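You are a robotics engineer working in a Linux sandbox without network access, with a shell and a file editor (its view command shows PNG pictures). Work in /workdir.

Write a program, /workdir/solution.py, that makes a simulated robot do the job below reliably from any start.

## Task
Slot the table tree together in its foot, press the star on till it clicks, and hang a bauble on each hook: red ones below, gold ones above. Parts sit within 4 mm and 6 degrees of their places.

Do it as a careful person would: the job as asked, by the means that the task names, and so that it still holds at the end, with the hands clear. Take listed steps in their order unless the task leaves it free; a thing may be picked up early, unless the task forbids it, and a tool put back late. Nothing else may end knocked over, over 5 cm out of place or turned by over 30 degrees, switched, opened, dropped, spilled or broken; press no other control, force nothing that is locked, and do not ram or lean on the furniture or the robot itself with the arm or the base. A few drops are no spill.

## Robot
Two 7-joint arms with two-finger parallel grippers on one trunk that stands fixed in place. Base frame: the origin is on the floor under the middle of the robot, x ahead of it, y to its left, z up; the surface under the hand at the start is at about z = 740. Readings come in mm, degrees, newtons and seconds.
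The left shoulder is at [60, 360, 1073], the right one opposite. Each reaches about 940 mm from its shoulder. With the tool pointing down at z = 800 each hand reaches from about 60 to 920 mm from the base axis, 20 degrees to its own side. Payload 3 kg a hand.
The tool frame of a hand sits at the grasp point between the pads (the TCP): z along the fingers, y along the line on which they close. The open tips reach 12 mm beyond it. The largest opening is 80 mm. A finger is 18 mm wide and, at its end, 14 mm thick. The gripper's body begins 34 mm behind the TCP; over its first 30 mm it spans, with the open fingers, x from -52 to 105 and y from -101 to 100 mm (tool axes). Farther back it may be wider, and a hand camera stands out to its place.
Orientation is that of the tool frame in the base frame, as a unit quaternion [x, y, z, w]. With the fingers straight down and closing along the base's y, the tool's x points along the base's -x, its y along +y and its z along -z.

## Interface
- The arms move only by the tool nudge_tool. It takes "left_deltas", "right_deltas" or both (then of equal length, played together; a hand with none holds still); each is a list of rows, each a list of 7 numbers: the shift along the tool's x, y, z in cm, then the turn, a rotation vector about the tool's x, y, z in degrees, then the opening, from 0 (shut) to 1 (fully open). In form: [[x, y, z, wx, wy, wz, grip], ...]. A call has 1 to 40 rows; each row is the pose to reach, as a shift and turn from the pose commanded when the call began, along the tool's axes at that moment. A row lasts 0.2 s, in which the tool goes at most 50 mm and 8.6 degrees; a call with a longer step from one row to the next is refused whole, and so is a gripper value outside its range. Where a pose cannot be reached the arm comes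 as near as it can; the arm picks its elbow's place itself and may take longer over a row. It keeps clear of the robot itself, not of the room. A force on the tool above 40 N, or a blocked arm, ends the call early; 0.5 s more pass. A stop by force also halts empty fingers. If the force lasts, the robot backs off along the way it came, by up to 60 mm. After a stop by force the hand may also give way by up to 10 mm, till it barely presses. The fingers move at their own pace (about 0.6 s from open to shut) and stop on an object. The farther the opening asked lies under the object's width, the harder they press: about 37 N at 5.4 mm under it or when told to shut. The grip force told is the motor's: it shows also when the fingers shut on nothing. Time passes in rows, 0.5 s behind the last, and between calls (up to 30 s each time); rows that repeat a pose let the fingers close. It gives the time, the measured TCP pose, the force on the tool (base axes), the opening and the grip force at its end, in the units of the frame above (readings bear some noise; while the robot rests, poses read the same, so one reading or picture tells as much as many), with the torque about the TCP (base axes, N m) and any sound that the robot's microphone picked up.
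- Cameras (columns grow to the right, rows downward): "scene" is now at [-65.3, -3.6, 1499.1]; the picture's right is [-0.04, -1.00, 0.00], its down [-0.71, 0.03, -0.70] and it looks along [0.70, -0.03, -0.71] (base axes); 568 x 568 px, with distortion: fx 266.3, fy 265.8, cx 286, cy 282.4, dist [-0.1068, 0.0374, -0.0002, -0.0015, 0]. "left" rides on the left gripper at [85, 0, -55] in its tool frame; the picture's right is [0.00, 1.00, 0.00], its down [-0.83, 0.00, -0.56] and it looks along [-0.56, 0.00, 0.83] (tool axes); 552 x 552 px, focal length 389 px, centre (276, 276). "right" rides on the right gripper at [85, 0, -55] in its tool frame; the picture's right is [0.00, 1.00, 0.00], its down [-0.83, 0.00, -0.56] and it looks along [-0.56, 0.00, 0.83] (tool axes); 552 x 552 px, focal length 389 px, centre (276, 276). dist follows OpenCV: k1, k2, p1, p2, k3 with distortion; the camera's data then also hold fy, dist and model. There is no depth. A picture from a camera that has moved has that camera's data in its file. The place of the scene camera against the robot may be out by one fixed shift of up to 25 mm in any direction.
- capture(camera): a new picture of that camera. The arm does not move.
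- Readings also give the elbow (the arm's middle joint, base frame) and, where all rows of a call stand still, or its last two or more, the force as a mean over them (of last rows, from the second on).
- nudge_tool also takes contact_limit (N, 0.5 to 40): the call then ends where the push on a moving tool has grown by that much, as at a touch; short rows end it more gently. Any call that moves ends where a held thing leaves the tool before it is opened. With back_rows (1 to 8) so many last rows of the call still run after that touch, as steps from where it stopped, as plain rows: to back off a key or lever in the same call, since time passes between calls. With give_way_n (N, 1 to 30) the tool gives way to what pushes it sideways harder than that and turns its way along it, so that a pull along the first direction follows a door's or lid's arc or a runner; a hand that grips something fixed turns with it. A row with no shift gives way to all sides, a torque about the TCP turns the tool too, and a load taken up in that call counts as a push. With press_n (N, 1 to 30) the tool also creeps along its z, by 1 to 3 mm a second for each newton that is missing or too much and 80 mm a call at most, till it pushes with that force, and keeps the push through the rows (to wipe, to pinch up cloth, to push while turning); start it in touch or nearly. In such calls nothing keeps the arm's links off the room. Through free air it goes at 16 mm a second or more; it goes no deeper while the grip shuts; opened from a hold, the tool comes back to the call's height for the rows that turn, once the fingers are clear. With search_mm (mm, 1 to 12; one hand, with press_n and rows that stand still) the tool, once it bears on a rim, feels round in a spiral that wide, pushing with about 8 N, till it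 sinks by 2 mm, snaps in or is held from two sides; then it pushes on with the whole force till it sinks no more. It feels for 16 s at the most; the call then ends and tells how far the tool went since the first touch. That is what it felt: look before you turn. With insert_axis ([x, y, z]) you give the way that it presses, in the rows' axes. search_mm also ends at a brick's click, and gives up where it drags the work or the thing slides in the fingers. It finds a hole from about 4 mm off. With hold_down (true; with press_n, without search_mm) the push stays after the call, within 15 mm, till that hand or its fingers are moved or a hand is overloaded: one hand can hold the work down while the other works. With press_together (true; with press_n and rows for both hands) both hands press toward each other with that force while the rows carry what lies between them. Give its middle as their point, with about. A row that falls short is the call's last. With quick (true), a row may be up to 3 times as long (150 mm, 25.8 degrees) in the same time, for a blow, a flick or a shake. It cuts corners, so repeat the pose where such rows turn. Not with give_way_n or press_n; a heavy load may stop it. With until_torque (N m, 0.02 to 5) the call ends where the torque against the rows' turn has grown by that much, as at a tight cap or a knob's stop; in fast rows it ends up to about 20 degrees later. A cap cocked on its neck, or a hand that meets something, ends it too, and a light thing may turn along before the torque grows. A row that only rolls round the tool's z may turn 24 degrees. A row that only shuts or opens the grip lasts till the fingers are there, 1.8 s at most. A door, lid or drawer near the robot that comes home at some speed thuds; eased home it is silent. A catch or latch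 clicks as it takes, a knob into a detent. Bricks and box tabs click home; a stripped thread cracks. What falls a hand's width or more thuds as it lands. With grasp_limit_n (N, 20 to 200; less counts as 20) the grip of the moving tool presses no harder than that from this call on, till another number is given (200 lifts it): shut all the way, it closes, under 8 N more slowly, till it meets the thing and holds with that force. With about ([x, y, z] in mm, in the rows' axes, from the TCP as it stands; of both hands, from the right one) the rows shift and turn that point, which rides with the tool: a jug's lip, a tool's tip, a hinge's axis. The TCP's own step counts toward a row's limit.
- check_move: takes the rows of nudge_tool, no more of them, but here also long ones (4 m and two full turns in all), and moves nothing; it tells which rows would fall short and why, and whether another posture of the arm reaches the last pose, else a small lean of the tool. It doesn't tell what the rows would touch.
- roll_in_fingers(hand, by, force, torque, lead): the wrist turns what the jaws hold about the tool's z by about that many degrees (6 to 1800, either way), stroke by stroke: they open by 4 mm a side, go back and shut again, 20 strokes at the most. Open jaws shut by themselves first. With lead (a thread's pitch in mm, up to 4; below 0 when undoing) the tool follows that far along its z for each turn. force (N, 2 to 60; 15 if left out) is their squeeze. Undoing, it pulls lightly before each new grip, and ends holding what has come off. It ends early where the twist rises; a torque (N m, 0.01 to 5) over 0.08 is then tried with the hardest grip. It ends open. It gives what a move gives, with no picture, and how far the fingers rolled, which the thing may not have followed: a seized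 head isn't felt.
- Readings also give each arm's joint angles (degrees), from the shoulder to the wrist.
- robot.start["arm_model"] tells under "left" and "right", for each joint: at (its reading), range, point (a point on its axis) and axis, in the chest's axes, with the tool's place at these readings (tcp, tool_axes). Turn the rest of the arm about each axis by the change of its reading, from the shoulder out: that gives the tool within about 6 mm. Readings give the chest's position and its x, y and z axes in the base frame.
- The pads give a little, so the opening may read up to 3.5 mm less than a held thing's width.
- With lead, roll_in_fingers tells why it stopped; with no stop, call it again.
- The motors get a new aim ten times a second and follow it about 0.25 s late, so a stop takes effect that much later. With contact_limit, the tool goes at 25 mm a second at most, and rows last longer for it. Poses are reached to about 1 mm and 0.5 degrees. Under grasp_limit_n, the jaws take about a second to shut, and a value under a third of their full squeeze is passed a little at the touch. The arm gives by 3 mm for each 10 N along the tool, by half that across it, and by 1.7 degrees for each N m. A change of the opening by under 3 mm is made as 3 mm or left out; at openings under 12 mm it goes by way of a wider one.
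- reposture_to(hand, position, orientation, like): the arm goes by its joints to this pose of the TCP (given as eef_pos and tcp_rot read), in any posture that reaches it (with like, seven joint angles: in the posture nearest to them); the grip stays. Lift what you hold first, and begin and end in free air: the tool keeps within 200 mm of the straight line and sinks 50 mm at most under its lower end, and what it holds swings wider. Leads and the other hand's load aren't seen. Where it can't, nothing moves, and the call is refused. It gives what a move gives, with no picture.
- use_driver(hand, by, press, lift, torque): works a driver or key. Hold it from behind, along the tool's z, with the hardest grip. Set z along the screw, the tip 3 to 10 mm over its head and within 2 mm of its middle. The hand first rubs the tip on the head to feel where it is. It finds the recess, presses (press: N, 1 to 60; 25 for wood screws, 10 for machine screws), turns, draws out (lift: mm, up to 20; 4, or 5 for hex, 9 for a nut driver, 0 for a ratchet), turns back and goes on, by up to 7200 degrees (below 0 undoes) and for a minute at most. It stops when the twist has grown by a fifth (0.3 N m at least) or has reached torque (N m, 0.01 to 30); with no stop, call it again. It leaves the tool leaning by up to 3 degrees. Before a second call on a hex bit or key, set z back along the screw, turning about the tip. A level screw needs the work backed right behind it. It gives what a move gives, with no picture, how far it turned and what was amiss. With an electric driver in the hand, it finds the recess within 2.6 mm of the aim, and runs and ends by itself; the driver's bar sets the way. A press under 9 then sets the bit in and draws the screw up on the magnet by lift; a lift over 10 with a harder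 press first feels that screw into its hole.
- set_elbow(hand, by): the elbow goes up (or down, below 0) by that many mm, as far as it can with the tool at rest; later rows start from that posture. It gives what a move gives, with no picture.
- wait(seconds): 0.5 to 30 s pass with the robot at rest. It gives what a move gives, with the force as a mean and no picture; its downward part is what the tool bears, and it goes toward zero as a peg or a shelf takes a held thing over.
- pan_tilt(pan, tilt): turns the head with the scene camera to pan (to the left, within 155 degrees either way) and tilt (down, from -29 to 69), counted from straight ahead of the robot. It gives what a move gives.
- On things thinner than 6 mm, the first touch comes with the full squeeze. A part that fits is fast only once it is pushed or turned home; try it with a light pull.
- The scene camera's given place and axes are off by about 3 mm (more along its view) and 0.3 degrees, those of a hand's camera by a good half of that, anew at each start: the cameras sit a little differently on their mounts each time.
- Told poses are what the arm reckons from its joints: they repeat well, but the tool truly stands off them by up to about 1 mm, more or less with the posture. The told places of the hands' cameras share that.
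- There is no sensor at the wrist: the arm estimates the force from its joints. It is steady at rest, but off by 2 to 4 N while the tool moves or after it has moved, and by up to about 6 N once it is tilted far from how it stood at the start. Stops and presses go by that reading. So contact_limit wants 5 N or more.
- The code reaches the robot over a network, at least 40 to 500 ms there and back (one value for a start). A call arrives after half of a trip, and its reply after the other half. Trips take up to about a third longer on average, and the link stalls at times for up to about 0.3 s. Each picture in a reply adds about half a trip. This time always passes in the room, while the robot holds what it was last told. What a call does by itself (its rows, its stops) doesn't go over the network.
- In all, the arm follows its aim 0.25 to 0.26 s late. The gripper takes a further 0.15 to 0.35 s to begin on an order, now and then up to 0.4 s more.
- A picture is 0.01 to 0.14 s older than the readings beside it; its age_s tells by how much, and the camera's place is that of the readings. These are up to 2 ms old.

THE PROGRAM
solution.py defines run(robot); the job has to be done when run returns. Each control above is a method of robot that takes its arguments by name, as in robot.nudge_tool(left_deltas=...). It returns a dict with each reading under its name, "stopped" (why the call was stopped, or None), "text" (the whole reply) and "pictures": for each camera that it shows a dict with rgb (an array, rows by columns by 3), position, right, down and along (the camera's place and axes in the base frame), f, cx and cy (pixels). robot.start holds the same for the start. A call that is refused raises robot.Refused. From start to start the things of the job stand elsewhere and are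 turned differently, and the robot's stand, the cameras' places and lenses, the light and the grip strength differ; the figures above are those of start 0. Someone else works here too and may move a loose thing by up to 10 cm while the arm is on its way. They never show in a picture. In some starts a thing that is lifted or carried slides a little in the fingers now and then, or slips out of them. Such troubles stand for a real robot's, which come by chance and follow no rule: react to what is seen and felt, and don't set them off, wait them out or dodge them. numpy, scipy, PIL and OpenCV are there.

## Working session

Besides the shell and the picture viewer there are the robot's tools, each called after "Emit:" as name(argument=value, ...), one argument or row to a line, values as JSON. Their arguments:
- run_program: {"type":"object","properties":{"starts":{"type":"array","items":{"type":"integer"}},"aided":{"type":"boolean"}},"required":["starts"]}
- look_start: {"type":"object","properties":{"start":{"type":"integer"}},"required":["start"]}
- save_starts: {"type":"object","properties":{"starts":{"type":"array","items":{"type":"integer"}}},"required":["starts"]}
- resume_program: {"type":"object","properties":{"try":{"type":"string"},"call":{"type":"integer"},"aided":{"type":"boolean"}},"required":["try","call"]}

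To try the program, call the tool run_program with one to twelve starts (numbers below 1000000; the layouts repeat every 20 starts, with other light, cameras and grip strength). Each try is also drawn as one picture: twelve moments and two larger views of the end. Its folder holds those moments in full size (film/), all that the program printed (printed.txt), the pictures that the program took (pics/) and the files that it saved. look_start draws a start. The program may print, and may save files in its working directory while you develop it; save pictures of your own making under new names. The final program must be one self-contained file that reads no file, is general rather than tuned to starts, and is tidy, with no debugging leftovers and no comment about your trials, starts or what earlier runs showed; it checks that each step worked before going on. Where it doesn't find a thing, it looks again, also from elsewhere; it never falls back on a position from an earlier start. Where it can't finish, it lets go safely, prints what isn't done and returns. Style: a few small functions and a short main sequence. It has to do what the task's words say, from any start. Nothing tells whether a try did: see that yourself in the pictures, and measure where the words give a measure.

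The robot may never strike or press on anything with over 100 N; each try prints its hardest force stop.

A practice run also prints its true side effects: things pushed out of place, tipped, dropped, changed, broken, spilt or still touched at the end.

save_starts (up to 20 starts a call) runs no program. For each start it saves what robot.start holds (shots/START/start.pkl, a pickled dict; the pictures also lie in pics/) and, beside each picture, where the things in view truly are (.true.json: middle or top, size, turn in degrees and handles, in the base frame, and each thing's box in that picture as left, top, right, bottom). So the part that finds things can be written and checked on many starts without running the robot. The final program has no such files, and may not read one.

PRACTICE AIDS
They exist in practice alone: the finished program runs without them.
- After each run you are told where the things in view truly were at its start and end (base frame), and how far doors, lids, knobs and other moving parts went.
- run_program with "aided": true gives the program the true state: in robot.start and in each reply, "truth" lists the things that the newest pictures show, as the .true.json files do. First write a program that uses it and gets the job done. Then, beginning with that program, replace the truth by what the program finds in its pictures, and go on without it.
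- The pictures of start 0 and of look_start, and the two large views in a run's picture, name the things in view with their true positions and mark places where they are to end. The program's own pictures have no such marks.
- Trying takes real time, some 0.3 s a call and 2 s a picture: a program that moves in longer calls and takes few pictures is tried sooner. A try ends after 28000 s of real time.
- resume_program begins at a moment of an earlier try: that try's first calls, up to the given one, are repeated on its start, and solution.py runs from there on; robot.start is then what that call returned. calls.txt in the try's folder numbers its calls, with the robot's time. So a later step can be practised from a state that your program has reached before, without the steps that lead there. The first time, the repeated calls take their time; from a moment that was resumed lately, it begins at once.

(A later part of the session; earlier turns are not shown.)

```bash
cd /workdir && cat src/b_vision.py src/d_find.py
```

```text
# ---------------------------------------------------------------- vision

CONTRAST = {'green': 0.10, 'light': 0.10, 'white': 0.10, 'gold': 0.08, 'red': 0.15}
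WARM_WHITE = np.array([1.02, 1, 0.95])


class View:
    """A picture, its camera and a map for each colour of the parts. The gains take out its colour cast."""

    def __init__(self, picture, mount=None, gains=1):
        axes = Rotation.from_matrix(np.transpose([picture[k] for k in ('right', 'down', 'along')]))
        self.told = pose(picture['position'], np.degrees(axes.as_rotvec()))
        self.pose = self.told if mount is None else self.told @ mount
        self.focal = np.array([picture['f'], picture.get('fy', picture['f'])])
        self.centre = np.array([picture['cx'], picture['cy']]) - 0.5
        self.dist = np.array(picture.get('dist', np.zeros(5)), float)
        self.raw = cv2.GaussianBlur(np.asarray(picture['rgb'], np.float32), (0, 0), 0.6)
        rgb = self.raw * np.float32(gains)
        r, g, b = cv2.split(np.log(rgb + 8))
        self.maps = {'green': -rgb[..., 0] / 128, 'light': rgb[..., 0] / 128, 'white': rgb[..., 2] / 128,
                     'red': r - g, 'gold': g - b - 0.6 * (r - g)}
        self.masks = {'green': (r - g < -0.13) & (g - b > 0.13),
                      'white': (r - b < np.percentile(r - b, 35) + 0.15) & (rgb[..., 2] > 60),
                      'red': r - g > 0.62, 'gold': (self.maps['gold'] > 0.39) & (r - g > -0.05)}
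        self.tinged = dict(self.masks, green=(r - g < 0.1) & (g - b > 0.1 + np.minimum(r - g, 0)), light=r - g > -0.05)
        self.blind = np.zeros(rgb.shape[:2], np.uint8)

    def project(self, points, camera=None):
        camera = self.pose if camera is None else camera
        p = (points - place_of(camera)) @ camera[:3, :3]
        x, y = np.moveaxis(p[..., :2] / np.maximum(p[..., 2:], 5), -1, 0)
        if self.dist.any():
            k1, k2, p1, p2, k3 = self.dist
            s = np.minimum(x * x + y * y, 3)
            g = 1 + s * (k1 + s * (k2 + s * k3))
            x, y = x * g + 2 * p1 * x * y + p2 * (s + 2 * x * x), y * g + p1 * (s + 2 * y * y) + 2 * p2 * x * y
        return np.stack([x, y], axis=-1) * self.focal + self.centre

    def at_height(self, pixel, z):
        """The point at height z that shows at this pixel."""
        xy = (np.array(pixel, float) - self.centre) / self.focal
        xy = cv2.undistortPoints(xy.reshape(1, 1, 2), np.eye(3), self.dist).ravel()
        ray = self.pose[:3, :3] @ np.append(xy, 1)
        return place_of(self.pose) + ray * (z - self.pose[2, 3]) / min(ray[2], -1e-3)

    def scale(self, point):
        """Pixels per mm at this point."""
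        return self.focal[0] / max((point - place_of(self.pose)) @ self.pose[:3, 2], 20)

    def silhouette(self, sheet, T):
        mask = np.zeros_like(self.blind)
        front, back = (self.project(carry(T, sheet.loops[0] + side * sheet.half * Y)) for side in (1, -1))
        for polygon in (front, back, (front + back) / 2):
            cv2.fillPoly(mask, [np.int32(polygon.round())], 1)
        return mask

    def hide(self, points):
        """Marks the convex hull of these points as covered."""
        cv2.fillPoly(self.blind, [cv2.convexHull(np.int32(self.project(points)))], 1)

    def hide_thing(self, shapes, T):
        for points in bulk_of(shapes, T):
            self.hide((points[:, None] + 2 * CORNERS).reshape(-1, 3))


def sample(image, pixels, border=0.0):
    pixels = np.float32(pixels)
    grid = pixels.reshape(len(pixels), -1, 2)
    values = cv2.remap(np.float32(image), grid[..., 0], grid[..., 1], cv2.INTER_LINEAR, borderValue=border)
    return values.reshape(pixels.shape[:-1])


def white_balance(views, foot):
    """The gains under which the foot's top shows as a warm white, from where it is least overexposed."""
    top = carry(foot, np.array([36 * heading(angle) + FOOT_DEPTH * Z for angle in range(0, 360, 10)]))
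    seen = 1 + np.hstack([[sample(layer, view.project(top)) for layer in cv2.split(view.raw)] for view in views]).T
    seen = seen[seen.max(axis=1) <= max(248, np.percentile(seen.max(axis=1), 25))]
    return WARM_WHITE / np.median(seen / seen[:, 1:2], axis=0)


def in_sight(view, points, covers):
    """Which points lie in the picture, free of the fingers, of the table and of the covering sheets."""
    pixels = view.project(points)
    free = sample(view.blind, pixels, 1.0) == 0
    free &= np.all((pixels > 3) & (pixels < np.array(view.blind.shape[::-1]) - 4), axis=1)
    for sheet, T in covers:
        eye, y = carry(inverse(T), place_of(view.pose))[1], carry(inverse(T), points)[:, 1]
        behind = (y * eye < 0) | (np.abs(y) < 8) | (abs(eye) < 8)
        free &= ~(behind & (sample(cv2.dilate(view.silhouette(sheet, T), np.ones((7, 7))), pixels) > 0))
    return free


def trace(view, shapes, T, reach, covers, floor, swell=0):
    """Looks for the model's edges within reach (mm) of where pose T puts them, swollen by so many pixels.

    Gives the model's points, the edge normals in the picture, and how far along these the edge lies (or NaN).
    """
    found = [(np.zeros((0, 3)), np.zeros((0, 2)), np.zeros(0))]
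    for shape, local in shapes:
        S = T @ local
        points, along, outward = shape.edges(carry(inverse(S), place_of(view.pose)))
        if not len(points):
            continue
        keep = in_sight(view, carry(S, points), covers) & (carry(S, points)[:, 2] > floor)
        if not keep.any():
            continue
        points, along, outward = points[keep], along[keep], outward[keep]
        pixels = view.project(carry(S, points))
        tangent = unit(view.project(carry(S, points + 0.1 * along)) - pixels + 1e-9)
        normal = tangent[:, ::-1] * (1, -1)
        normal *= np.sign(np.sum((view.project(carry(S, points + 0.1 * outward)) - pixels) * normal, 1))[:, None]
        pixels, span = pixels + swell * normal, np.ceil(max(reach * view.scale(place_of(S)), 2))
        steps = np.arange(-span - 2.5, span + 3, 0.5)
        line = pixels[:, None] + steps[:, None] * normal[:, None]
        values = sum(sample(view.maps[shape.colour], line + k * tangent[:, None], np.nan) for k in (-1, 0, 1)) / 3
        drop = np.nan_to_num(values[:, :-4] - values[:, 4:])
        inside = sum(sample(view.tinged[shape.colour], line[:, 3:-3] - k * normal[:, None]) for k in (1, 2, 3)) > 0.4
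        steps, peak = steps[3:-3], drop[:, 1:-1]
        good = (peak >= drop[:, :-2]) & (peak > drop[:, 2:]) & (peak > CONTRAST[shape.colour]) & inside
        rows, best = np.arange(len(peak)), np.argmax(good * peak / (1 + (steps / span) ** 2), axis=1)
        a, b, c = (drop[rows, best + k] for k in range(3))
        offset = steps[best] + 0.25 * (a - c) / np.minimum(a - 2 * b + c, -1e-9)
        found.append((carry(local, points), normal,
                      np.where(good[rows, best], np.sum(pixels * normal, axis=1) + offset, np.nan)))
    return [np.concatenate(column) for column in zip(*found)]


def fit(views, shapes, guess, spread, reach, covers=(), floor=TABLE_Z, mount_spread=(0,) * 6):
    """Refines a pose on the edges in the views. Spreads tell how far each of its six parts may be off.

    Gives the pose, the share of the edges in sight that agree with it, and the mount of the views' camera.
    Blur moves all edges in or out alike, which the last of the unknowns takes up.
    """
    spread, x = np.array([*spread, *mount_spread, 1], float), np.zeros(13)
    free = np.flatnonzero(spread)
    cameras = [view.pose for view in views]

    def poses(x):
        v = x * spread
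        return guess @ pose(v[:3], v[3:6]), pose(v[6:9], v[9:12])

    def misses(x):
        T, mount = poses(x)
        each = [np.sum(view.project(carry(T, points), camera @ mount) * normal, axis=1) - edge
                for view, camera, (points, normal, edge) in zip(views, cameras, traces)]
        return np.concatenate(each) + x[12] * spread[12]

    for share in (1, 0.7, 0.4, 0.2, 0.1):
        traces = [trace(view, shapes, poses(x)[0], reach * share, covers, floor, x[12] * spread[12]) for view in views]
        softness = max(0.5, 0.3 * reach * share * views[0].scale(place_of(guess)))
        for _ in range(4):
            miss = misses(x)
            seen = np.isfinite(miss)
            slope = np.array([(misses(x + 1e-3 * np.eye(13)[k]) - miss)[seen] * 1e3 for k in free])
            weighted = slope / (1 + (miss[seen] / softness) ** 2) ** 2
            x[free] -= np.linalg.solve(weighted @ slope.T + np.eye(len(free)), weighted @ miss[seen] + x[free])
        for view, camera in zip(views, cameras):
            view.pose = camera @ poses(x)[1]
    agree = np.abs(misses(x)) < max(1.2, 0.7 * views[-1].scale(place_of(guess)))
    return poses(x)[0], agree.sum() / max(len(agree), 25), inverse(views[0].told) @ views[0].pose


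def blobs(view, colour, z):
    """Patches of a colour near the robot: their place if they lie at height z, and their area in square mm."""
    _, _, stats, centres = cv2.connectedComponentsWithStats(np.uint8(view.masks[colour]) & (1 - view.blind))
    found = [(view.at_height(centre, z), area) for centre, area in zip(centres[1:], stats[1:, 4]) if area >= 5]
    return [(p, area / view.scale(p) ** 2) for p, area in found if 200 < p[0] and np.hypot(*p[:2]) < 1150]


def level_grid(z, cell):
    return np.stack(np.meshgrid(np.arange(250, 1100, cell), np.arange(-550, 550, cell), z), axis=-1)[:, :, 0]


def spot_balls(view, colour):
    """Rough centres of the balls of this colour that lie about on the table."""
    grid = level_grid(BALL_Z, 2)
    disc = cv2.getStructuringElement(cv2.MORPH_ELLIPSE, (15, 15))
    filled = cv2.filter2D(sample(view.masks[colour] > view.blind, view.project(grid)), -1, disc / disc.sum())
    filled = cv2.GaussianBlur(filled, (0, 0), 1.5)
    return list(grid[(filled > 0.44) & (filled == cv2.dilate(filled, disc))])


def spot_foot(view):
    """Rough pose of the foot, a white square with a dark cross, and how well it matches."""
    cell = 2.5
    grid = level_grid(FOOT_Z + FOOT_DEPTH, cell)
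    pixels = view.project(grid)
    seen = sample(1 - view.blind, pixels) > 0.99
    light = sample(view.maps['white'], pixels) * seen
    white = sample(view.masks['white'], pixels) * seen
    plan = np.stack(np.meshgrid(*[np.arange(-32, 33) * cell] * 2, 0), axis=-1)[:, :, 0]
    best = (0, None)
    for yaw in range(0, 90, 5):
        far, near = (f(np.abs(carry(upright((0, 0, 0), -yaw), plan)[..., :2]), axis=-1) for f in (np.max, np.min))
        square = cv2.GaussianBlur(np.float32(far < FOOT_HALF), (0, 0), 1)
        cross = cv2.GaussianBlur(np.float32((far < 22.5) & (near < 2.75)), (0, 0), 1)[20:-20, 20:-20]
        score = cv2.matchTemplate(light, -cross, cv2.TM_CCOEFF_NORMED)[20:-20, 20:-20].clip(0)
        score *= cv2.matchTemplate(light + 0.5 * white, square, cv2.TM_CCOEFF_NORMED).clip(0)
        row, column = np.unravel_index(np.argmax(score), score.shape)
        if score[row, column] > best[0]:
            best = (score[row, column], upright(grid[row + 32, column + 32] - FOOT_DEPTH * Z, yaw))
    return best[1], best[0]


def spot_sheets(view, seats, z, middle):
    """Rough poses of upright sheets that stand in these seats at height z, from their colour: the likeliest first."""
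    colour = next(iter(seats)).colour
    mask = np.uint8(view.masks[colour]) & (1 - view.blind)

    def overlap(x, y, yaw):
        drawn = sum(view.silhouette(sheet, upright((x, y, z), yaw) @ seat) for sheet, seat in seats.items()) > 0
        left, top, width, height = cv2.boundingRect(np.uint8(drawn))
        rim = max(width, height) // 8
        box = np.s_[max(top - rim, 0):top + height + rim, max(left - rim, 0):left + width + rim]
        both, either = drawn[box] & mask[box], (drawn[box] | mask[box]) > view.blind[box]
        return np.count_nonzero(both) / (np.count_nonzero(either) + 50)

    def climb(at):
        score, at = overlap(*at), np.array(at)
        for step in (1, 0.5, 0.25, 0.1):
            moves = step * np.vstack([np.eye(3), -np.eye(3)]) * (middle / 6, middle / 6, 16)
            while (best := max((overlap(*(at + move)), tuple(at + move)) for move in moves))[0] > score:
                score, at = best[0], np.array(best[1])
        return score, tuple(at)

    patches = sorted(blobs(view, colour, z + middle), key=lambda blob: -blob[1])[:4]
    seeds = [(*(p + middle / 3 * move)[:2], yaw) for p, _ in patches for yaw in range(0, 360, 20)
             for move in (0 * X, X, -X, Y, -Y)]
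    found = sorted(map(climb, sorted(seeds, key=lambda seed: -overlap(*seed))[:8]), reverse=True)
    return [upright((x, y, z), yaw) for score, (x, y, yaw) in found if score > 0.45]


def guess_poses(views, sheet, local, places, wander):
    """Poses of a thing that lies anyhow at one of these places, from the colour of its sheet: the likeliest first.

    The sheet has the pose local in the thing's frame. Random poses climb to where its outline parts the colours best.
    """
    random, every = np.random.default_rng(0), len(sheet.points) // 60 + 1
    size = np.linalg.norm(carry(local, sheet.points), axis=-1).max()

    def contrast(turns, places, share):
        blur, depth = share * size / 12, max(1, share * np.ptp(sheet.points[:, 2]) / 30)
        probes = [carry(local, (sheet.points + out * depth * sheet.outward)[::every]) for out in (-1.2, 2)]
        points = np.einsum('nij,kpj->nkpi', turns.as_matrix(), probes) + places[:, None, None]
        total = 0.1 * np.minimum(points[:, 0, :, 2].min(axis=1) - TABLE_Z + 2, 0) / blur
        for view in views:
            pixels = view.project(points)
            soft = sample(cv2.GaussianBlur(np.float32(view.masks[sheet.colour]), (0, 0),
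                                           blur * view.scale(places[0])), pixels)
            total += np.mean((soft[:, 0] - soft[:, 1]) * (sample(view.blind, pixels[:, 0], 1.0) == 0), axis=1)
        return total

    turns = Rotation.from_quat(random.normal(size=(3000, 4)))
    places = random.choice(places, 3000) + wander * random.normal(size=(3000, 3))
    for share, kept in zip(np.geomspace(1, 0.15, 12), np.geomspace(120, 8, 12).astype(int)):
        parents = np.argsort(-contrast(turns, places, share))[:kept].repeat(16)
        stir = share * random.normal(size=(2, len(parents), 3)) * (np.arange(len(parents)) % 16 > 0)[:, None]
        turns, places = Rotation.from_rotvec(0.15 * stir[0]) * turns[parents], places[parents] + wander * stir[1]
        best = contrast(turns, places, share).reshape(kept, 16).argmax(axis=1) + 16 * np.arange(kept)
        turns, places = turns[best], places[best]
    return [pose(place, np.degrees(turn)) for place, turn in zip(places, turns.as_rotvec())]


# ---------------------------------------------------------------- finding things

SWEEP = [np.array([x, y, TABLE_Z]) for x, y in ((720, 30), (820, 230), (520, -160), (600, 200), (660, -220))]


def seek(arm, spot, near, name, height=None):
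    """Looks for a thing where it is expected, then all over the table. Gives what was spotted and the view."""
    for target, distance, by in [(p, 350, height) for p in near] + [(p, 480, None) for p in SWEEP]:
        view = arm.look_at(target, distance, arm.facing(pose(target)), 55, by)
        found = spot(view)
        if found is not None:
            return found, view
    raise Trouble(f'the {name} is nowhere to be seen')


def sharpen_foot(view):
    foot, score = spot_foot(view)
    if score > 0.2:
        foot, share, _ = fit([view], FOOT_MODEL, foot, (8, 8, 0, 0, 0, 5), 8)
        if share > 0.6:
            return foot


def find_foot(arm, near):
    """The foot's pose from views all round it, which also tell the hand camera's mount and colour cast."""
    foot, view = seek(arm, sharpen_foot, near, 'foot')
    views = [view] + [arm.look_at(place_of(foot), distance, arm.facing(foot) + turn, dip)
                      for distance, turn, dip in ((320, -40, 60), (380, 0, 38), (320, 40, 60))]
    foot, share, mount = fit(views, FOOT_MODEL, foot, (5, 5, 1, 0, 0, 3), 8, mount_spread=(2, 2, 2, 0.3, 0.3, 0.3))
    require(share > 0.8, 'the views of the foot do not agree')
    arm.mount, arm.gains = mount, white_balance(views, foot)
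    return foot


def fit_halves(views, poses):
    """Refines the poses of halves that may cover each other. Gives them with the share of their edges found."""
    poses, shares = dict(poses), {}
    for half in list(poses) * len(poses):
        covers = [(other, T) for other, T in poses.items() if other is not half]
        poses[half], shares[half], _ = fit(views, model(half), poses[half], (5, 5, 3, 3, 1, 3), 8, covers, FOOT_Z + 18)
    return poses, min(shares.values())


def side_views(arm, base):
    return [arm.look_at(carry(base, 100 * Z), 340, arm.facing(base) + aside, 35) for aside in (30, -30)]


def find_in_rack(arm, seats, near, foot):
    """Poses of halves that stand together in these seats, away from the foot."""
    def spot(view):
        return next((T for T in spot_sheets(view, seats, RACK_Z, 105) if apart(T, foot)[0] > 70), None)

    holder, view = seek(arm, spot, [p + 60 * Z for p in near], 'tree half')
    views = [view] + side_views(arm, holder)
    guesses = [T for T in map(spot, views) if T is not None and apart(T, holder)[0] < 60]
    tried = [fit_halves(views, {half: T @ pose(turn=turn * Z) @ seat for half, seat in seats.items()})
             for T in guesses for turn in (0, 180)]
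    poses, share = max(tried, key=lambda fitted: fitted[1])
    require(share > 0.45, 'the tree halves do not show clearly')
    return poses


def spot_tree(view, tree):
    """Rough poses of the halves in the foot, after a move from these poses."""
    base = tree[FOUR]
    seats = {half: inverse(base) @ T for half, T in tree.items()}
    for T in spot_sheets(view, seats, FOOT_Z, 105):
        if apart(T, base)[0] < 130:
            moved = upright(place_of(T), yaw_of(base) + wrap(yaw_of(T) - yaw_of(base), 180 / len(tree)))
            return {half: moved @ seat for half, seat in seats.items()}


def seated(tree):
    return all(abs(T[2, 3] - FOOT_Z) < 3.5 and tilt_of(T) < 4 for T in tree.values())


def interlock(views, tree):
    """Fits the half that these views show more nearly edge-on once more, close to the axis of the other one."""
    def face_on(half):
        return min(abs((inverse(tree[half]) @ view.pose)[1, 3]) for view in views)

    vague, clear = sorted(tree, key=face_on)
    guess = tree[clear] @ inverse(IN_FOOT[clear]) @ IN_FOOT[vague]
    seen = fit(views, model(vague), guess, (0.3, 0.3, 0.5, 0.2, 0.2, 1), 4, [(clear, tree[clear])], FOOT_Z + 18)[0]
    return {**tree, vague: seen}


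def find_tree(arm, tree):
    """Poses of the halves that stand in the foot, given their last known ones."""
    poses, share = fit_halves(side_views(arm, tree[FOUR]), tree)
    if share < 0.55 or not seated(poses):
        tree, view = seek(arm, lambda view: spot_tree(view, tree), [carry(tree[FOUR], 60 * Z)], 'tree')
        poses, share = fit_halves([view] + side_views(arm, tree[FOUR]), tree)
    require(share > 0.4, 'the tree does not show clearly')
    return interlock(arm.views, poses) if TWO in poses and seated(poses) else poses


def two_views(arm, target, distance, height=None):
    return [arm.look_at(target, distance, arm.facing(pose(target)) + aside, 52, height) for aside in (-28, 28)]


def spot_anyhow(views, shapes, sheet, middle, places):
    """The best pose of a thing with its middle near one of these places, flat if in doubt, and its share of edges."""
    centred = [(shape, pose(-middle * Z) @ local) for shape, local in shapes]
    poses = guess_poses(views, sheet, pose(-middle * Z), places, middle / 6)
    for kept in (3, 2, 2, 1):
        tried = [fit(views, centred, T, (3, 3, 3, 6, 6, 6), 2 + middle / 20) for T in poses]
        best, shares, _ = zip(*sorted(tried, key=lambda fitted: -fitted[1])[:kept])
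        poses = [T @ pose(turn=turn) for T in best for turn in (0 * Z, 180 * Z, *12 * np.eye(3), *-12 * np.eye(3))]
    flat = best[0] @ pose(turn=wrap(bearing(best[0][2]) - 90, 180) * Z)
    flat, share, _ = fit(views, centred, flat, (3, 3, 3, 6, 6, 0), 2 + middle / 20)
    return (flat if share > 0.8 * shares[0] and abs(flat[2, 1]) > 0.9 else best[0]) @ pose(-middle * Z), shares[0]


def find_anyhow(arm, name, shapes, sheet, middle, near, hide):
    """The pose of a thing that may have fallen anyhow. Hide marks in a view what else has its colour."""
    def spot(view):
        hide(view)
        patches = [view.project(p) for p, area in blobs(view, sheet.colour, BOARD_Z) if area > 300]
        rays = [[view.at_height(pixel, z) for z in (TABLE_Z + 5, BOARD_Z + 5, BOARD_Z + middle)] for pixel in patches]
        if not rays:
            return None
        places = max(rays, key=lambda places: spot_anyhow([view], shapes, sheet, middle, places)[1])
        views = two_views(arm, np.mean(places, axis=0), 120 + 2.7 * middle)
        for other in views:
            hide(other)
        T, share = spot_anyhow([view] + views, shapes, sheet, middle, places)
        return T if share > 0.42 else None

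    return seek(arm, spot, near, name)[0]


def find_half(arm, half, others, near):
    def hide(view):
        for other, T in fit_halves([view], others)[0].items():
            view.blind |= cv2.dilate(view.silhouette(other, T), np.ones((9, 9)))

    return find_anyhow(arm, 'tree half', model(half), half, 100, near, hide)


def find_star(arm, seats):
    """The star's pose: in one of these seats, or wherever else it has got to."""
    for seat in seats:
        star, share, _ = fit(two_views(arm, carry(seat, 30 * Z), 200), STAR_MODEL, seat, (4, 4, 1, 1, 1, 6), 5)
        if share > (0.55 if tilt_of(seat) < 45 else 0.3):
            return star
    near = [place_of(seats[0])]
    return find_anyhow(arm, 'star', STAR_MODEL, STAR_SHADOW, 30, near, lambda view: spot_baubles([view]))


def spot_baubles(views, trimmings=()):
    """The baubles that lie about in these views, each as its colour and its pose, apart from the tree's trimmings."""
    def distinct(a, b):
        return np.linalg.norm(a - b) > 15 and all(
            np.linalg.norm(view.project(a) - view.project(b)) > 7 * view.scale(a) for view in views)

    for view, (shapes, T) in itertools.product(views, trimmings):
        view.hide_thing(shapes, T)
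    balls = []
    for colour in NOTCH:
        tried = [fit(views, model(BALLS[colour]), pose(centre), (4, 4, 8, 0, 0, 0), 8)
                 for view in views for centre in spot_balls(view, colour)]
        for ball, share, _ in sorted(tried, key=lambda fitted: -fitted[1]):
            centre = place_of(ball)
            if share > 0.45 and abs(centre[2] - BALL_Z) < 20 and all(distinct(centre, place_of(T)) for _, T in balls):
                balls.append((colour, ball))
    for view, (colour, ball) in itertools.product(views, balls):
        if colour == 'gold':
            view.hide(carry(ball, 1.1 * BALLS[colour].edges(place_of(view.pose) - place_of(ball))[0]))
    rings = [(colour, guess_poses(views, *bauble_model(colour)[1], [place_of(ball)], 0)[0]) for colour, ball in balls]
    return [(colour, fit(views, bauble_model(colour)[1:], T, (0.3, 0.3, 0.3, 4, 4, 6), 2.5)[0]) for colour, T in rings]


def place_board(baubles):
    """The pose of the board that has the most of these baubles in its seats."""
    def misfit(T):
        return sum(np.linalg.norm(carry(T, SEATS[colour] + SEAT_HEIGHT * Z) - place_of(ball), axis=1).min().clip(0, 20)
                   for colour, ball in baubles)

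    return min((upright((*ball[:2, 3], BOARD_Z), yaw) for _, ball in baubles for yaw in range(360)), key=misfit)


def find_board(arm, near):
    """The board's pose and the baubles on it."""
    def spot(view):
        centres = spot_balls(view, 'red') + spot_balls(view, 'gold')
        return np.median(centres, axis=0) if len(centres) > 3 else None

    middle, _ = seek(arm, spot, near, 'bauble board')
    baubles = spot_baubles(two_views(arm, middle, 320))
    require(len(baubles) > 3, 'the baubles do not show clearly')
    return place_board(baubles), baubles
```

```bash
cd /workdir && cat src/d_g_stand.py src/e_tree.py src/f_star.py
```

```text
# ---------------------------------------------------------------- standing up what has fallen

DISC = np.array([radius * heading(angle) for radius in (10, 25, 40) for angle in range(0, 360, 20)])
FINGERTIP_SIDES = [(0, 9), (180, 9), (90, 14), (-90, 14)]


def edge_grasps(relief, thing, height, width):
    """Grasps across a lying sheet, on its edges at this height, with the fingertips just clear of what it lies on."""
    grasps = []
    for side, lean in itertools.product((90, -90), range(-135, 136, 5)):
        T = thing @ tool(height * Z, side, lean) @ pose(-5 * Z)
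        low = min(map(relief.below, fingers(T, width + 16)))
        if low > -9:
            grasps.append(inverse(thing) @ shifted(T, max(0.5 - low, 0) * Z))
    return sorted(grasps, key=lambda grasp: (thing @ grasp)[2, 2])


def push_aside(job, relief, bulk):
    """Pushes a thing that is hemmed in a little way into the open, with the shut fingertips."""
    def crowding(way):
        around = middle * (1, 1, 0) + 30 * heading(way) + (points[:, 2].min() + 6) * Z + DISC
        return np.mean(relief.over(around) < 0) - 0.15 * heading(way) @ unit(job.open_spot() - middle)

    middle, points = bulk[0].mean(axis=0), np.vstack(bulk)
    ways = sorted(range(0, 360, 15), key=crowding)
    for arm in job.arms_in_turn():
        for way, aside, (turn, reach) in itertools.product(ways, (0, 7, -7), FINGERTIP_SIDES):
            behind, line = np.max((middle - points) @ heading(way)), middle + aside * heading(way + 90)
            start, there, end = (tool(line + (ahead - reach) * heading(way), way + turn, 0)
                                 for ahead in (-behind - 4, 0, 14))
            rise = 1.5 - min(relief.room(start, 0), relief.room(there, 0))
            start, end = shifted(start, rise * Z), shifted(end, rise * Z)
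            if rise < 18 and arm.fits(relief, start, 0) and arm.can_reach(start, end):
                arm.opening = 0
                arm.travel(shifted(start, 50 * Z), then=[start, end])
                if not arm.push(start, step=5, stay=1, contact_limit=8):
                    arm.push(end, step=2, contact_limit=8)
                return arm.move(shifted(arm.pose, 50 * Z), step=15)
    raise Trouble('the hands have no room to pick it up')


def set_anew(arm, relief, thing, shapes, width, plans):
    """Sets a thing down anew by the first plan that suits this arm, and tells about where."""
    for grasp, opening, goals in plans:
        if not arm.fits(relief, thing @ grasp, opening):
            continue
        goals = sorted((T for T in goals if arm.fits(relief, T @ grasp, width + 16)),
                       key=lambda T: abs(arm.roll(T @ grasp)) - arm.slack(T @ grasp) / 10)
        for goal in goals[:6] if goals and arm.can_reach(thing @ grasp) else []:
            if arm.can_reach(goal @ grasp):
                arm.take(thing, shapes, inverse(thing) @ shifted(thing @ grasp, -1.5 * Z), opening, width)
                arm.lift()
                arm.set_down(goal)
                return goal


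def stand_up(job, relief, thing, shapes, width, plans):
    """Sets a fallen thing down anew or pushes it, and tells about where it is.

    For an arm, plans gives grasps, each with its opening and the poses to go to.
    """
    for arm in job.arms_in_turn():
        goal = set_anew(arm, relief, thing, shapes, width, plans(arm))
        if goal is not None:
            break
    else:
        push_aside(job, relief, bulk_of(shapes, thing))
    job.left.park()
    return thing if goal is None else goal
# ---------------------------------------------------------------- slotting the halves together

def crown_grasp(lean, back=0):
    """Grasp on the faces of a half's crown, beside its middle, where the other half leaves room for the fingers."""
    return tool((17 + lean / 13, 0, 181 - lean / 5), 180, lean) @ pose(-back * Z)


CROWN_GRASPS = [crown_grasp(lean) for lean in (30, 45, 15)]
PINCH_SPOTS = [(19, 175), (30, 135), (42, 80), (13, 14), (48, 130), (62, 71)]
BARS = [(pose(48 * Z), 44)] + [(pose((side * x, 0, z), 90 * Y), 7)
                               for x, z in ((69, 69.5), (54, 129.5)) for side in (1, -1)]
MEETING_PLACE, STEP_BACK = (500, 100, 1090), pose(-130 * Z)
DRAG_GRASPS = [(tool((0, -6.5, 52), 90, 50), 80, 44), (crown_grasp(45, 6), 32, 5), (crown_grasp(30, 4), 32, 5)]
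RACK_OUTLINE = np.array([(x, y, 0) for x in np.linspace(-105, 105, 11) for y in np.linspace(-85, 85, 9)]
                        + [(-16, -170, 0)])


def crown_slack(arm, half_pose):
    return max(arm.slack(half_pose @ grasp) for grasp in CROWN_GRASPS)


def rack_goal(arm, half, rack, home, foot):
    """The pose nearest to its home, clear of the foot, at which the rack has this half well within reach."""
    def room(T):
        return np.linalg.norm(carry(inverse(foot) @ T, RACK_OUTLINE)[:, :2], axis=1).min() - FOOT_HALF * np.sqrt(2)

    back = arm.facing(home) + 180
    moves = itertools.product(range(0, 200, 8), range(-20, 21, 10), range(-60, 61, 10))
    for far, turn, way in sorted(moves, key=lambda move: max(move[0], 1.7 * abs(move[1])) + 0.1 * move[0]):
        goal = shifted(home, far * heading(back + way)) @ pose(turn=turn * Z)
        if (crown_slack(arm, goal @ IN_RACK[half]) > 24
                and min(map(room, between(rack, [goal], 10, 5))) > min(12, room(rack) - 1)):
            return goal
    raise Trouble('there is no room to slide the rack within reach')


def slide_rack(arm, handle, goal):
    """Slides the rack to a goal by the two-hook half, which stands in it at the pose handle."""
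    for grasp, opening, width in DRAG_GRASPS:
        start, end = handle @ grasp, goal @ IN_RACK[TWO] @ grasp
        if arm.can_reach(start @ pose(-45 * Z), start, end):
            arm.take(handle, model(TWO), grasp, opening, width, then=[end], entry=-45 * start[:3, 2])
            try:
                return arm.move(shifted(end, (start[2, 3] - end[2, 3]) * Z), step=8, turn=2.5)
            finally:
                arm.let_go(opening)
    raise Trouble('the rack is out of reach')


def bring_within_reach(job, half):
    """Slides the rack, if need be, so that the half can be taken and the rack is left near its home."""
    for _ in range(3):
        poses = find_in_rack(job.left, IN_RACK if half is FOUR else {TWO: pose()}, job.near['rack'], job.foot)
        now = poses[TWO] @ inverse(IN_RACK[TWO])
        now = upright(place_of(now), yaw_of(now))
        job.rack, job.near['rack'] = now, [place_of(poses[TWO])]
        home = now if job.rack_home is None else job.rack_home
        far, angle = apart(home, now)
        if crown_slack(job.left, poses[half]) > 12 and (half is FOUR or (far < 44 and angle < 26)):
            return poses[half]
        job.rack_home, goal = home, rack_goal(job.left, half, now, home, job.foot)
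        slide_rack(job.left, poses[TWO], goal)
        job.near['rack'] = [place_of(goal)]
    raise Trouble('the rack does not follow the hand')


def pinches(half):
    """Grasps on the faces of a half, all round it."""
    grasps = [pose(turn=side * Z) @ tool((x, 0, z), 180, lean) @ pose(turn=flip * Z) for (x, z), lean, side, flip
              in itertools.product(PINCH_SPOTS, range(0, 181, 30), (0, 180), (0, 180))]
    return [grasp for grasp in grasps if half.covers(grasp) and gap(carry(grasp, HAND), half.points) > 11]


def meetings(giver, own, taker, grasps, limit=2):
    """Poses at which a half held in its own grasp can pass to one of these, each with that grasp: the easiest first."""
    def strain(arm, grasp):
        return np.maximum(arm.strain(poses @ grasp), arm.strain(poses @ grasp @ STEP_BACK))

    poses = random_poses(3000, MEETING_PLACE, (30, 30, 0)) @ pose(-110 * Z)
    given, plans = strain(giver, own), []
    for grasp in grasps:
        total = given + strain(taker, grasp)
        if total.min() < limit and gap(whole_hand(own), whole_hand(grasp)) > 22:
            plans += [(total[k], poses[k], grasp) for k in np.flatnonzero(total < limit)]
    return [plan[1:] for plan in sorted(plans, key=lambda plan: plan[0])]


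def relays(job, half, crowns):
    """Grasps of the right hand from which the left one gets at the crown with ease."""
    return [grasp for grasp in pinches(half) if len(meetings(job.right, grasp, job.left, crowns)) > 3 * len(crowns)]


def half_grasps(job, half, found, crowns):
    """Ways to take a half, each an arm, the half's pose, a grasp, its opening and its width: the easiest first."""
    def fits(arm, T, grasp, opening, _):
        peek = arm.peek(T @ grasp)
        face_shows = abs((inverse(T) @ peek @ CAMERA)[1, 3]) > 25
        return face_shows and arm.fits(relief, T @ grasp, opening) and outline.room(peek, opening) > 0

    def bother(arm, T, grasp, _, width):
        hand_overs, taker, after = (1, job.left, crowns) if arm is job.right else (2, job.right, seconds)
        return hand_overs + (width == 7) + 3 * (T @ grasp)[2, 2] + 60 / (1 + len(meetings(arm, grasp, taker, after)))

    relief, outline = job.relief(), Relief(rim_of(half, found))
    sides = [found, found @ pose(turn=180 * Z)] if half is FOUR else [found]
    sides.sort(key=lambda T: -T[:3, 0] @ heading(225))
    yield from (way for way in itertools.product([job.left], sides, crowns, [32], [5]) if fits(*way))
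    grasps = [(T, grasp, 32, 5) for T in sides for grasp in pinches(half)]
    grasps += [(T, bar @ grasp, width + 18, width) for T in sides for bar, width in BARS if half.covers(bar)
               for grasp in edge_grasps(relief, T @ bar, 0, width)[::3]]
    ways = [(arm, *grasp) for arm in (job.left, job.right) for grasp in grasps if fits(arm, *grasp)]
    seconds = relays(job, half, crowns)
    yield from sorted(ways, key=lambda way: bother(*way))


def take_half(job, half, crowns):
    """Lifts a half out of the rack, or from wherever it has fallen."""
    if half in job.lifted:
        found = find_half(job.left, half, job.standing(), [(place_of(job.rack) + place_of(job.foot)) / 2])
    else:
        found = bring_within_reach(job, half)
    rise = max(25, 10 - job.relief().below(carry(found, half.points)))
    for arm, T, grasp, opening, width in half_grasps(job, half, found, crowns):
        start = T @ grasp
        if arm is job.right:
            job.left.park()
        if arm.can_reach(start, shifted(start, rise * Z)):
            arm.take(T, model(half), grasp, opening, width, entry=-35 * start[:3, 2])
            job.lifted.append(half)
            arm.move(shifted(start, rise * Z), step=6)
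            return arm.move(arm.within_reach(shifted(start, max(rise, 160) * Z + 45 * heading(225))), step=25)
    raise Trouble('the hands do not get at the half')


def note_slip(arm, half, view):
    """Sees in a view of the other hand's camera how far the held half has slid and pivoted between the fingers."""
    guesses = [arm.pose @ pose((x, 0, z), turn * Y)
               for x in (0, -14, 14) for z in (0, 12, 24) for turn in range(-24, 25, 12)]
    seen, share, _ = max((fit([view], [(half, arm.held)], T, (4, 3, 4, 0.5, 4, 0.5), 10) for T in guesses),
                         key=lambda fitted: fitted[1])
    require(share > 0.4, 'the half does not show in the hand')
    slip = inverse(arm.pose) @ seen
    slide = place_of(slip) * (1, 0, 1)
    arm.held = pose(slide * (np.linalg.norm(slide) > 4), turn_of(slip) * Y) @ arm.held


def spare_place(job, arm):
    """A pose on the open table at which the hand can leave what it holds."""
    spot = job.open_spot()
    T = tool(spot, arm.facing(pose(spot)), 0)
    return shifted(T, (TABLE_Z - carry(T, arm.cargo())[:, 2].min()) * Z) @ arm.held


def hand_over(job, half, giver, taker, grasps):
    """Passes the held half to the other hand, which looks aslant at its free face and takes it in such a grasp."""
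    own = inverse(giver.held)
    giver.park()
    for T, grasp in meetings(giver, own, taker, grasps, limit=5)[:300]:
        slants = [grasp @ pose(turn=turn * X) @ STEP_BACK for turn in (30, -30)]
        slants = [T @ slant for slant in slants if slant[1, 2] * own[1, 2] < 0.1]
        ways = {giver: [T @ own, T @ own @ STEP_BACK],
                taker: [slants[taker.strain(slants).argmin()], T @ grasp @ STEP_BACK, T @ grasp]}
        if all(np.isfinite(arm.strain(arm.route(ways[arm][0])).max()) and arm.can_reach(*ways[arm])
               for arm in (job.right, job.left)):
            break
    else:
        giver.set_down(spare_place(job, giver))
        raise Trouble('the hands do not meet')
    giver.travel(T @ own, step=25, turn=6)
    require(giver.held is not None, 'the half has left the hand')
    taker.opening = 32
    taker.move(*taker.route(ways[taker][0]), stay=1, leeway=20)
    note_slip(giver, half, taker.look())
    T = giver.pose @ giver.held
    taker.move(T @ grasp @ STEP_BACK)
    taker.shut_on(T, giver.load, grasp, 5)
    taker.source = spare_place(job, taker)
    giver.let_go(giver.width + 24, away=-130 * giver.pose[:3, 2])
    giver.park()


def inspect_half(job, half):
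    """Holds the half up short of the foot, where the other hand's camera sees how it lies in the fingers."""
    left, right = job.left, job.right
    left.travel(tool(place_of(job.foot) + 130 * heading(150) + 400 * Z, -30, 15), step=25, turn=6)
    view = right.look_at(carry(left.pose @ left.held, 100 * Z), 340, 60, 5)
    right.park()
    note_slip(left, half, view)


def fetch_half(job, half):
    """Gets a half into the left hand by its crown, by way of the right hand if it is held otherwise."""
    def by_crown():
        return any(np.all(np.less(apart(inverse(left.held), grasp), (9, 14))) for grasp in crowns)

    left, right = job.left, job.right
    crowns = [grasp for grasp in CROWN_GRASPS if left.slack(job.foot @ IN_FOOT[half] @ grasp) > 8]
    require(crowns, 'the foot is out of reach')
    if left.held is None and right.held is None:
        take_half(job, half, crowns)
    for _ in range(3):
        if right.held is not None:
            hand_over(job, half, right, left, crowns)
        if by_crown():
            inspect_half(job, half)
            if by_crown():
                return
        hand_over(job, half, left, right, relays(job, half, crowns))
    raise Trouble('the half does not sit well in the hand')


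def lower_half(arm, held, seat, rims):
    """Lowers the held half to its seat and lets it go. At the height of each rim it feels for the way in."""
    def height():
        return (inverse(seat) @ arm.pose @ held)[2, 3]

    def sinks(goal, rim):
        require(not arm.push(shifted(goal, (rim + 7) * Z) @ inverse(held), step=5, stay=1, contact_limit=15),
                'the half jams')
        there = shifted(arm.pose, place_of(goal) - place_of(arm.pose @ held) + rim * Z)
        touched = arm.push(shifted(there, 5 * Z), shifted(there, -19 * Z), step=1.5, contact_limit=7)
        require(arm.held is not None and (touched or height() > -3), 'the half has not met the foot')
        return height() < rim - 9

    misses = [0 * X] + [side * miss for miss in (Y, 2 * X, 2 * Y, 4 * X, 4 * Y, 7 * X) for side in (1, -1)]
    try:
        for rim in rims:
            require(any(sinks(seat @ pose(miss), rim) for miss in misses), 'the half does not find its slot')
    except Trouble:
        arm.push(shifted(arm.pose, max(rims[0] + 10 - height(), 0) * Z), step=10)
        raise
    arm.let_go(32)


def reseat(arm, four):
    """Sets the four-hook half upright, which is cocked in the foot at this pose."""
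    for T, grasp in itertools.product((four, four @ pose(turn=180 * Z)), CROWN_GRASPS):
        start, end = T @ grasp, upright((*T[:2, 3], FOOT_Z), yaw_of(T)) @ grasp
        if arm.can_reach(start, end):
            arm.take(T, model(FOUR), grasp, 32, 5, entry=-35 * start[:3, 2])
            arm.push(end, step=1.5, turn=1, contact_limit=15)
            arm.let_go(32)
            return arm.park()


def sight_foot(job):
    """Looks past the held half whether the foot, or the four-hook half in it, still stands where it did."""
    view = job.left.look()
    if not job.tree:
        foot, share, _ = fit([view], FOOT_MODEL, job.foot, (3, 3, 0, 0, 0, 2), 4)
        if share < 0.6 or apart(foot, job.foot)[0] > 2.5 or apart(foot, job.foot)[1] > 2:
            job.set_foot(find_foot(job.left, [place_of(job.foot)]))
        return
    tree, share = fit_halves([view], job.tree)
    moved = carry(tree[FOUR], FOUR.points) - carry(job.tree[FOUR], FOUR.points)
    if share < 0.55 or np.linalg.norm(moved, axis=1).mean() > 2.5:
        job.tree = find_tree(job.left, job.tree)
    if not seated(job.tree):
        job.left.park()
        reseat(job.right, job.tree[FOUR])
        job.tree = find_tree(job.left, job.tree)
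        require(seated(job.tree), 'the four-hook half is cocked in the foot')
    four = job.tree[FOUR]
    job.foot = upright((*carry(four, 100 * Z)[:2], four[2, 3]), yaw_of(four))


def slot_half(job, half):
    """Slides a half down into the foot: the four-hook half by itself, and the two-hook half over that."""
    arm, rims = job.left, [FOOT_DEPTH] if half is FOUR else [TREE_TOP, TREE_TOP / 2, FOOT_DEPTH]
    fetch_half(job, half)
    held = arm.held
    sight_foot(job)
    seat = job.foot @ IN_FOOT[half]
    arm.travel(shifted(seat, (rims[0] + 30) * Z) @ inverse(held), then=[seat @ inverse(held)], step=25, turn=6)
    lower_half(arm, held, seat, rims)
    tree = find_tree(arm, {**job.tree, half: seat})
    require(seated(tree), 'the half is not home')
    job.tree = tree
    arm.untwist()
    arm.park()


# ---------------------------------------------------------------- pressing the star on

STAR_GRASP = tool(36 * Z, 0, 20)
STAR_MIDDLE, STAR_WIDTH, STAR_HOVER = 34 * Z, 45.6, 42


def star_toward_hand(arm, relief, star):
    """The star's pose with the edge toward the hand from which the hand gets at its faces, if there is one."""
    T = star @ pose(turn=180 * round(wrap(45 - yaw_of(star)) / 180) * Z)
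    return next((T for T in (T, T @ pose(turn=180 * Z)) if arm.fits(relief, T @ STAR_GRASP, 32)), None)


def star_plans(job, relief, star):
    """Ways to stand a lying star on the open table, or else to lay it there with its tip toward the robot."""
    spots = [upright(place_of(job.foot) + far * heading(way) + (TABLE_Z + 1 - FOOT_Z) * Z, 180)
             for way in (135, 148, 165, 180) for far in (145, 165)]
    spots = [T for T in spots if relief.below(carry(T, 1.5 * DISC)) > 0]
    standing = [T @ pose(turn=yaw * Z) for T in spots for yaw in range(0, 360, 30)]
    standing = [T for T in standing if all(star_toward_hand(job.right, relief, shifted(T, 8 * heading(way))) is not None
                                           for way in (45, 165, 285))]
    lying = [T @ pose(6 * Z, 90 * Z) @ pose(turn=93 * X) @ pose(-STAR_MIDDLE, face * Z)
             for T in spots for face in (0, 180)]
    for grasp in sorted(edge_grasps(relief, star, 43, STAR_WIDTH), key=lambda grasp: grasp[2, 0] > 0):
        yield grasp, STAR_WIDTH + 16, standing
    for points in (0, 2, -2, 1, -1):
        turn = pose(STAR_MIDDLE, 72 * points * Y) @ pose(-STAR_MIDDLE)
        for grasp in edge_grasps(relief, star @ turn, 43, STAR_WIDTH):
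            yield turn @ grasp, STAR_WIDTH + 16, lying


def take_star(job, top):
    """Lifts the star by its faces. If it has fallen over, it is first stood up."""
    arm, seat = job.right, job.board @ pose(STAR_SEAT)
    seats = [seat, shifted(top, 3 * Z)]
    for _ in range(6):
        star = find_star(arm, seats)
        if apart(star, seat)[0] > 10:
            job.loose = spot_baubles(two_views(arm, place_of(job.board), 320))
        relief = job.relief(star @ pose(STAR_MIDDLE))
        ready = star_toward_hand(arm, relief, star)
        if ready is not None:
            arm.take(ready, STAR_MODEL, STAR_GRASP, 32, 8)
            return arm.lift()
        seats = [stand_up(job, relief, star, STAR_MODEL, STAR_WIDTH, lambda _: star_plans(job, relief, star))]
    raise Trouble('the star does not stay standing')


def sight_peg(view, tree, star):
    """Where the tree's top lies from the star's socket in this view: true across the view, rough along it."""
    across = np.cross(Z, place_of(star) - place_of(view.pose))
    half = max(tree, key=lambda half: abs(across @ tree[half][:3, 0]))
    covers = [(other, T) for other, T in tree.items() if other is not half] + [(STAR, star)]
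    seen, share, _ = fit([view], model(half), tree[half], (3, 3, 3, 0, 0, 0), 6, covers, FOOT_Z + 130)
    socket, socket_share, _ = fit([view], model(SOCKET), star, (3, 3, 3, 0, 0, 0), 5)
    require(min(share, socket_share) > 0.4, 'the star is not over the peg')
    return carry(seen, TREE_TOP * Z) - place_of(socket)


def line_up_star(job, top):
    """Sights the held star over the peg with both cameras. Gives the way from its socket to the tree's top."""
    right, left, held = job.right, job.left, job.right.held
    for hover in (STAR_HOVER, 20, 20, 20):
        right.move(shifted(top, (hover + 4) * Z) @ inverse(held), shifted(top, hover * Z) @ inverse(held), stay=1)
        own = right.look(at_load=True)
        side = left.look_at(place_of(top) + 20 * Z, 270, yaw_of(top) - 65, 15) if hover > 20 else left.look()
        star, share, _ = fit([side], STAR_MODEL, right.pose @ held, (4, 3, 4, 0, 5, 0), 8)
        require(share > 0.3, 'the star is not in the hand')
        tilt = turn_of(inverse(right.pose @ held) @ star)[1]
        rays = [place_of(top) - place_of(view.pose) for view in (own, side)]
        a, b = (unit(np.cross(Z, ray)) for ray in rays)
        c = unit(np.cross(rays[1], b))
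        own_way, side_way = sight_peg(own, job.tree, right.pose @ held), sight_peg(side, job.tree, star)
        way = np.linalg.solve([a, b, c], [a @ own_way, b @ side_way, c @ side_way])
        if hover == 20 and np.hypot(*way[:2]) < 1.2 and abs(tilt) < 2:
            return way
        star = right.pose @ held @ pose(turn=tilt * (abs(tilt) > 1.5) * Y)
        held = right.held = inverse(right.pose) @ shifted(star, place_of(top) - way - place_of(star))
    raise Trouble('the star does not line up with the peg')


def press_star(job):
    """Sets the star on the peg and presses it till it clicks."""
    arm = job.right
    job.put_back()
    job.tree = find_tree(arm, job.tree)
    top = upright(carry(job.tree[TWO], TREE_TOP * Z), arm.facing(job.foot) - 40)
    take_star(job, top)
    arm.travel(shifted(top, (STAR_HOVER + 4) * Z) @ inverse(arm.held), then=[top @ inverse(arm.held)])
    arm.heard = ''
    for miss in (0 * X, 0 * X, X, -X, Y, -Y):
        way = line_up_star(job, top)
        seat = shifted(arm.pose, way + 1.3 * miss)
        arm.push(shifted(seat, 16 * Z), shifted(seat, -2 * Z), step=1.5, contact_limit=6)
        require(arm.held is not None, 'the star has left the hand')
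        if arm.pose[2, 3] - seat[2, 3] < 7:
            break
    else:
        raise Trouble('the star does not find the peg')
    down = (-arm.pose[2, :3]).tolist()
    for force in (15, 23, 30, 35):
        if 'snap' not in arm.heard:
            arm.push(arm.pose, stay=8, press_n=force, insert_axis=down)
    arm.push(arm.pose, stay=8, press_n=2, insert_axis=down)
    require('snap' in arm.heard, 'the star does not click')
    job.star = inverse(job.tree[TWO]) @ top
    arm.let_go(32)
    job.left.park()
```

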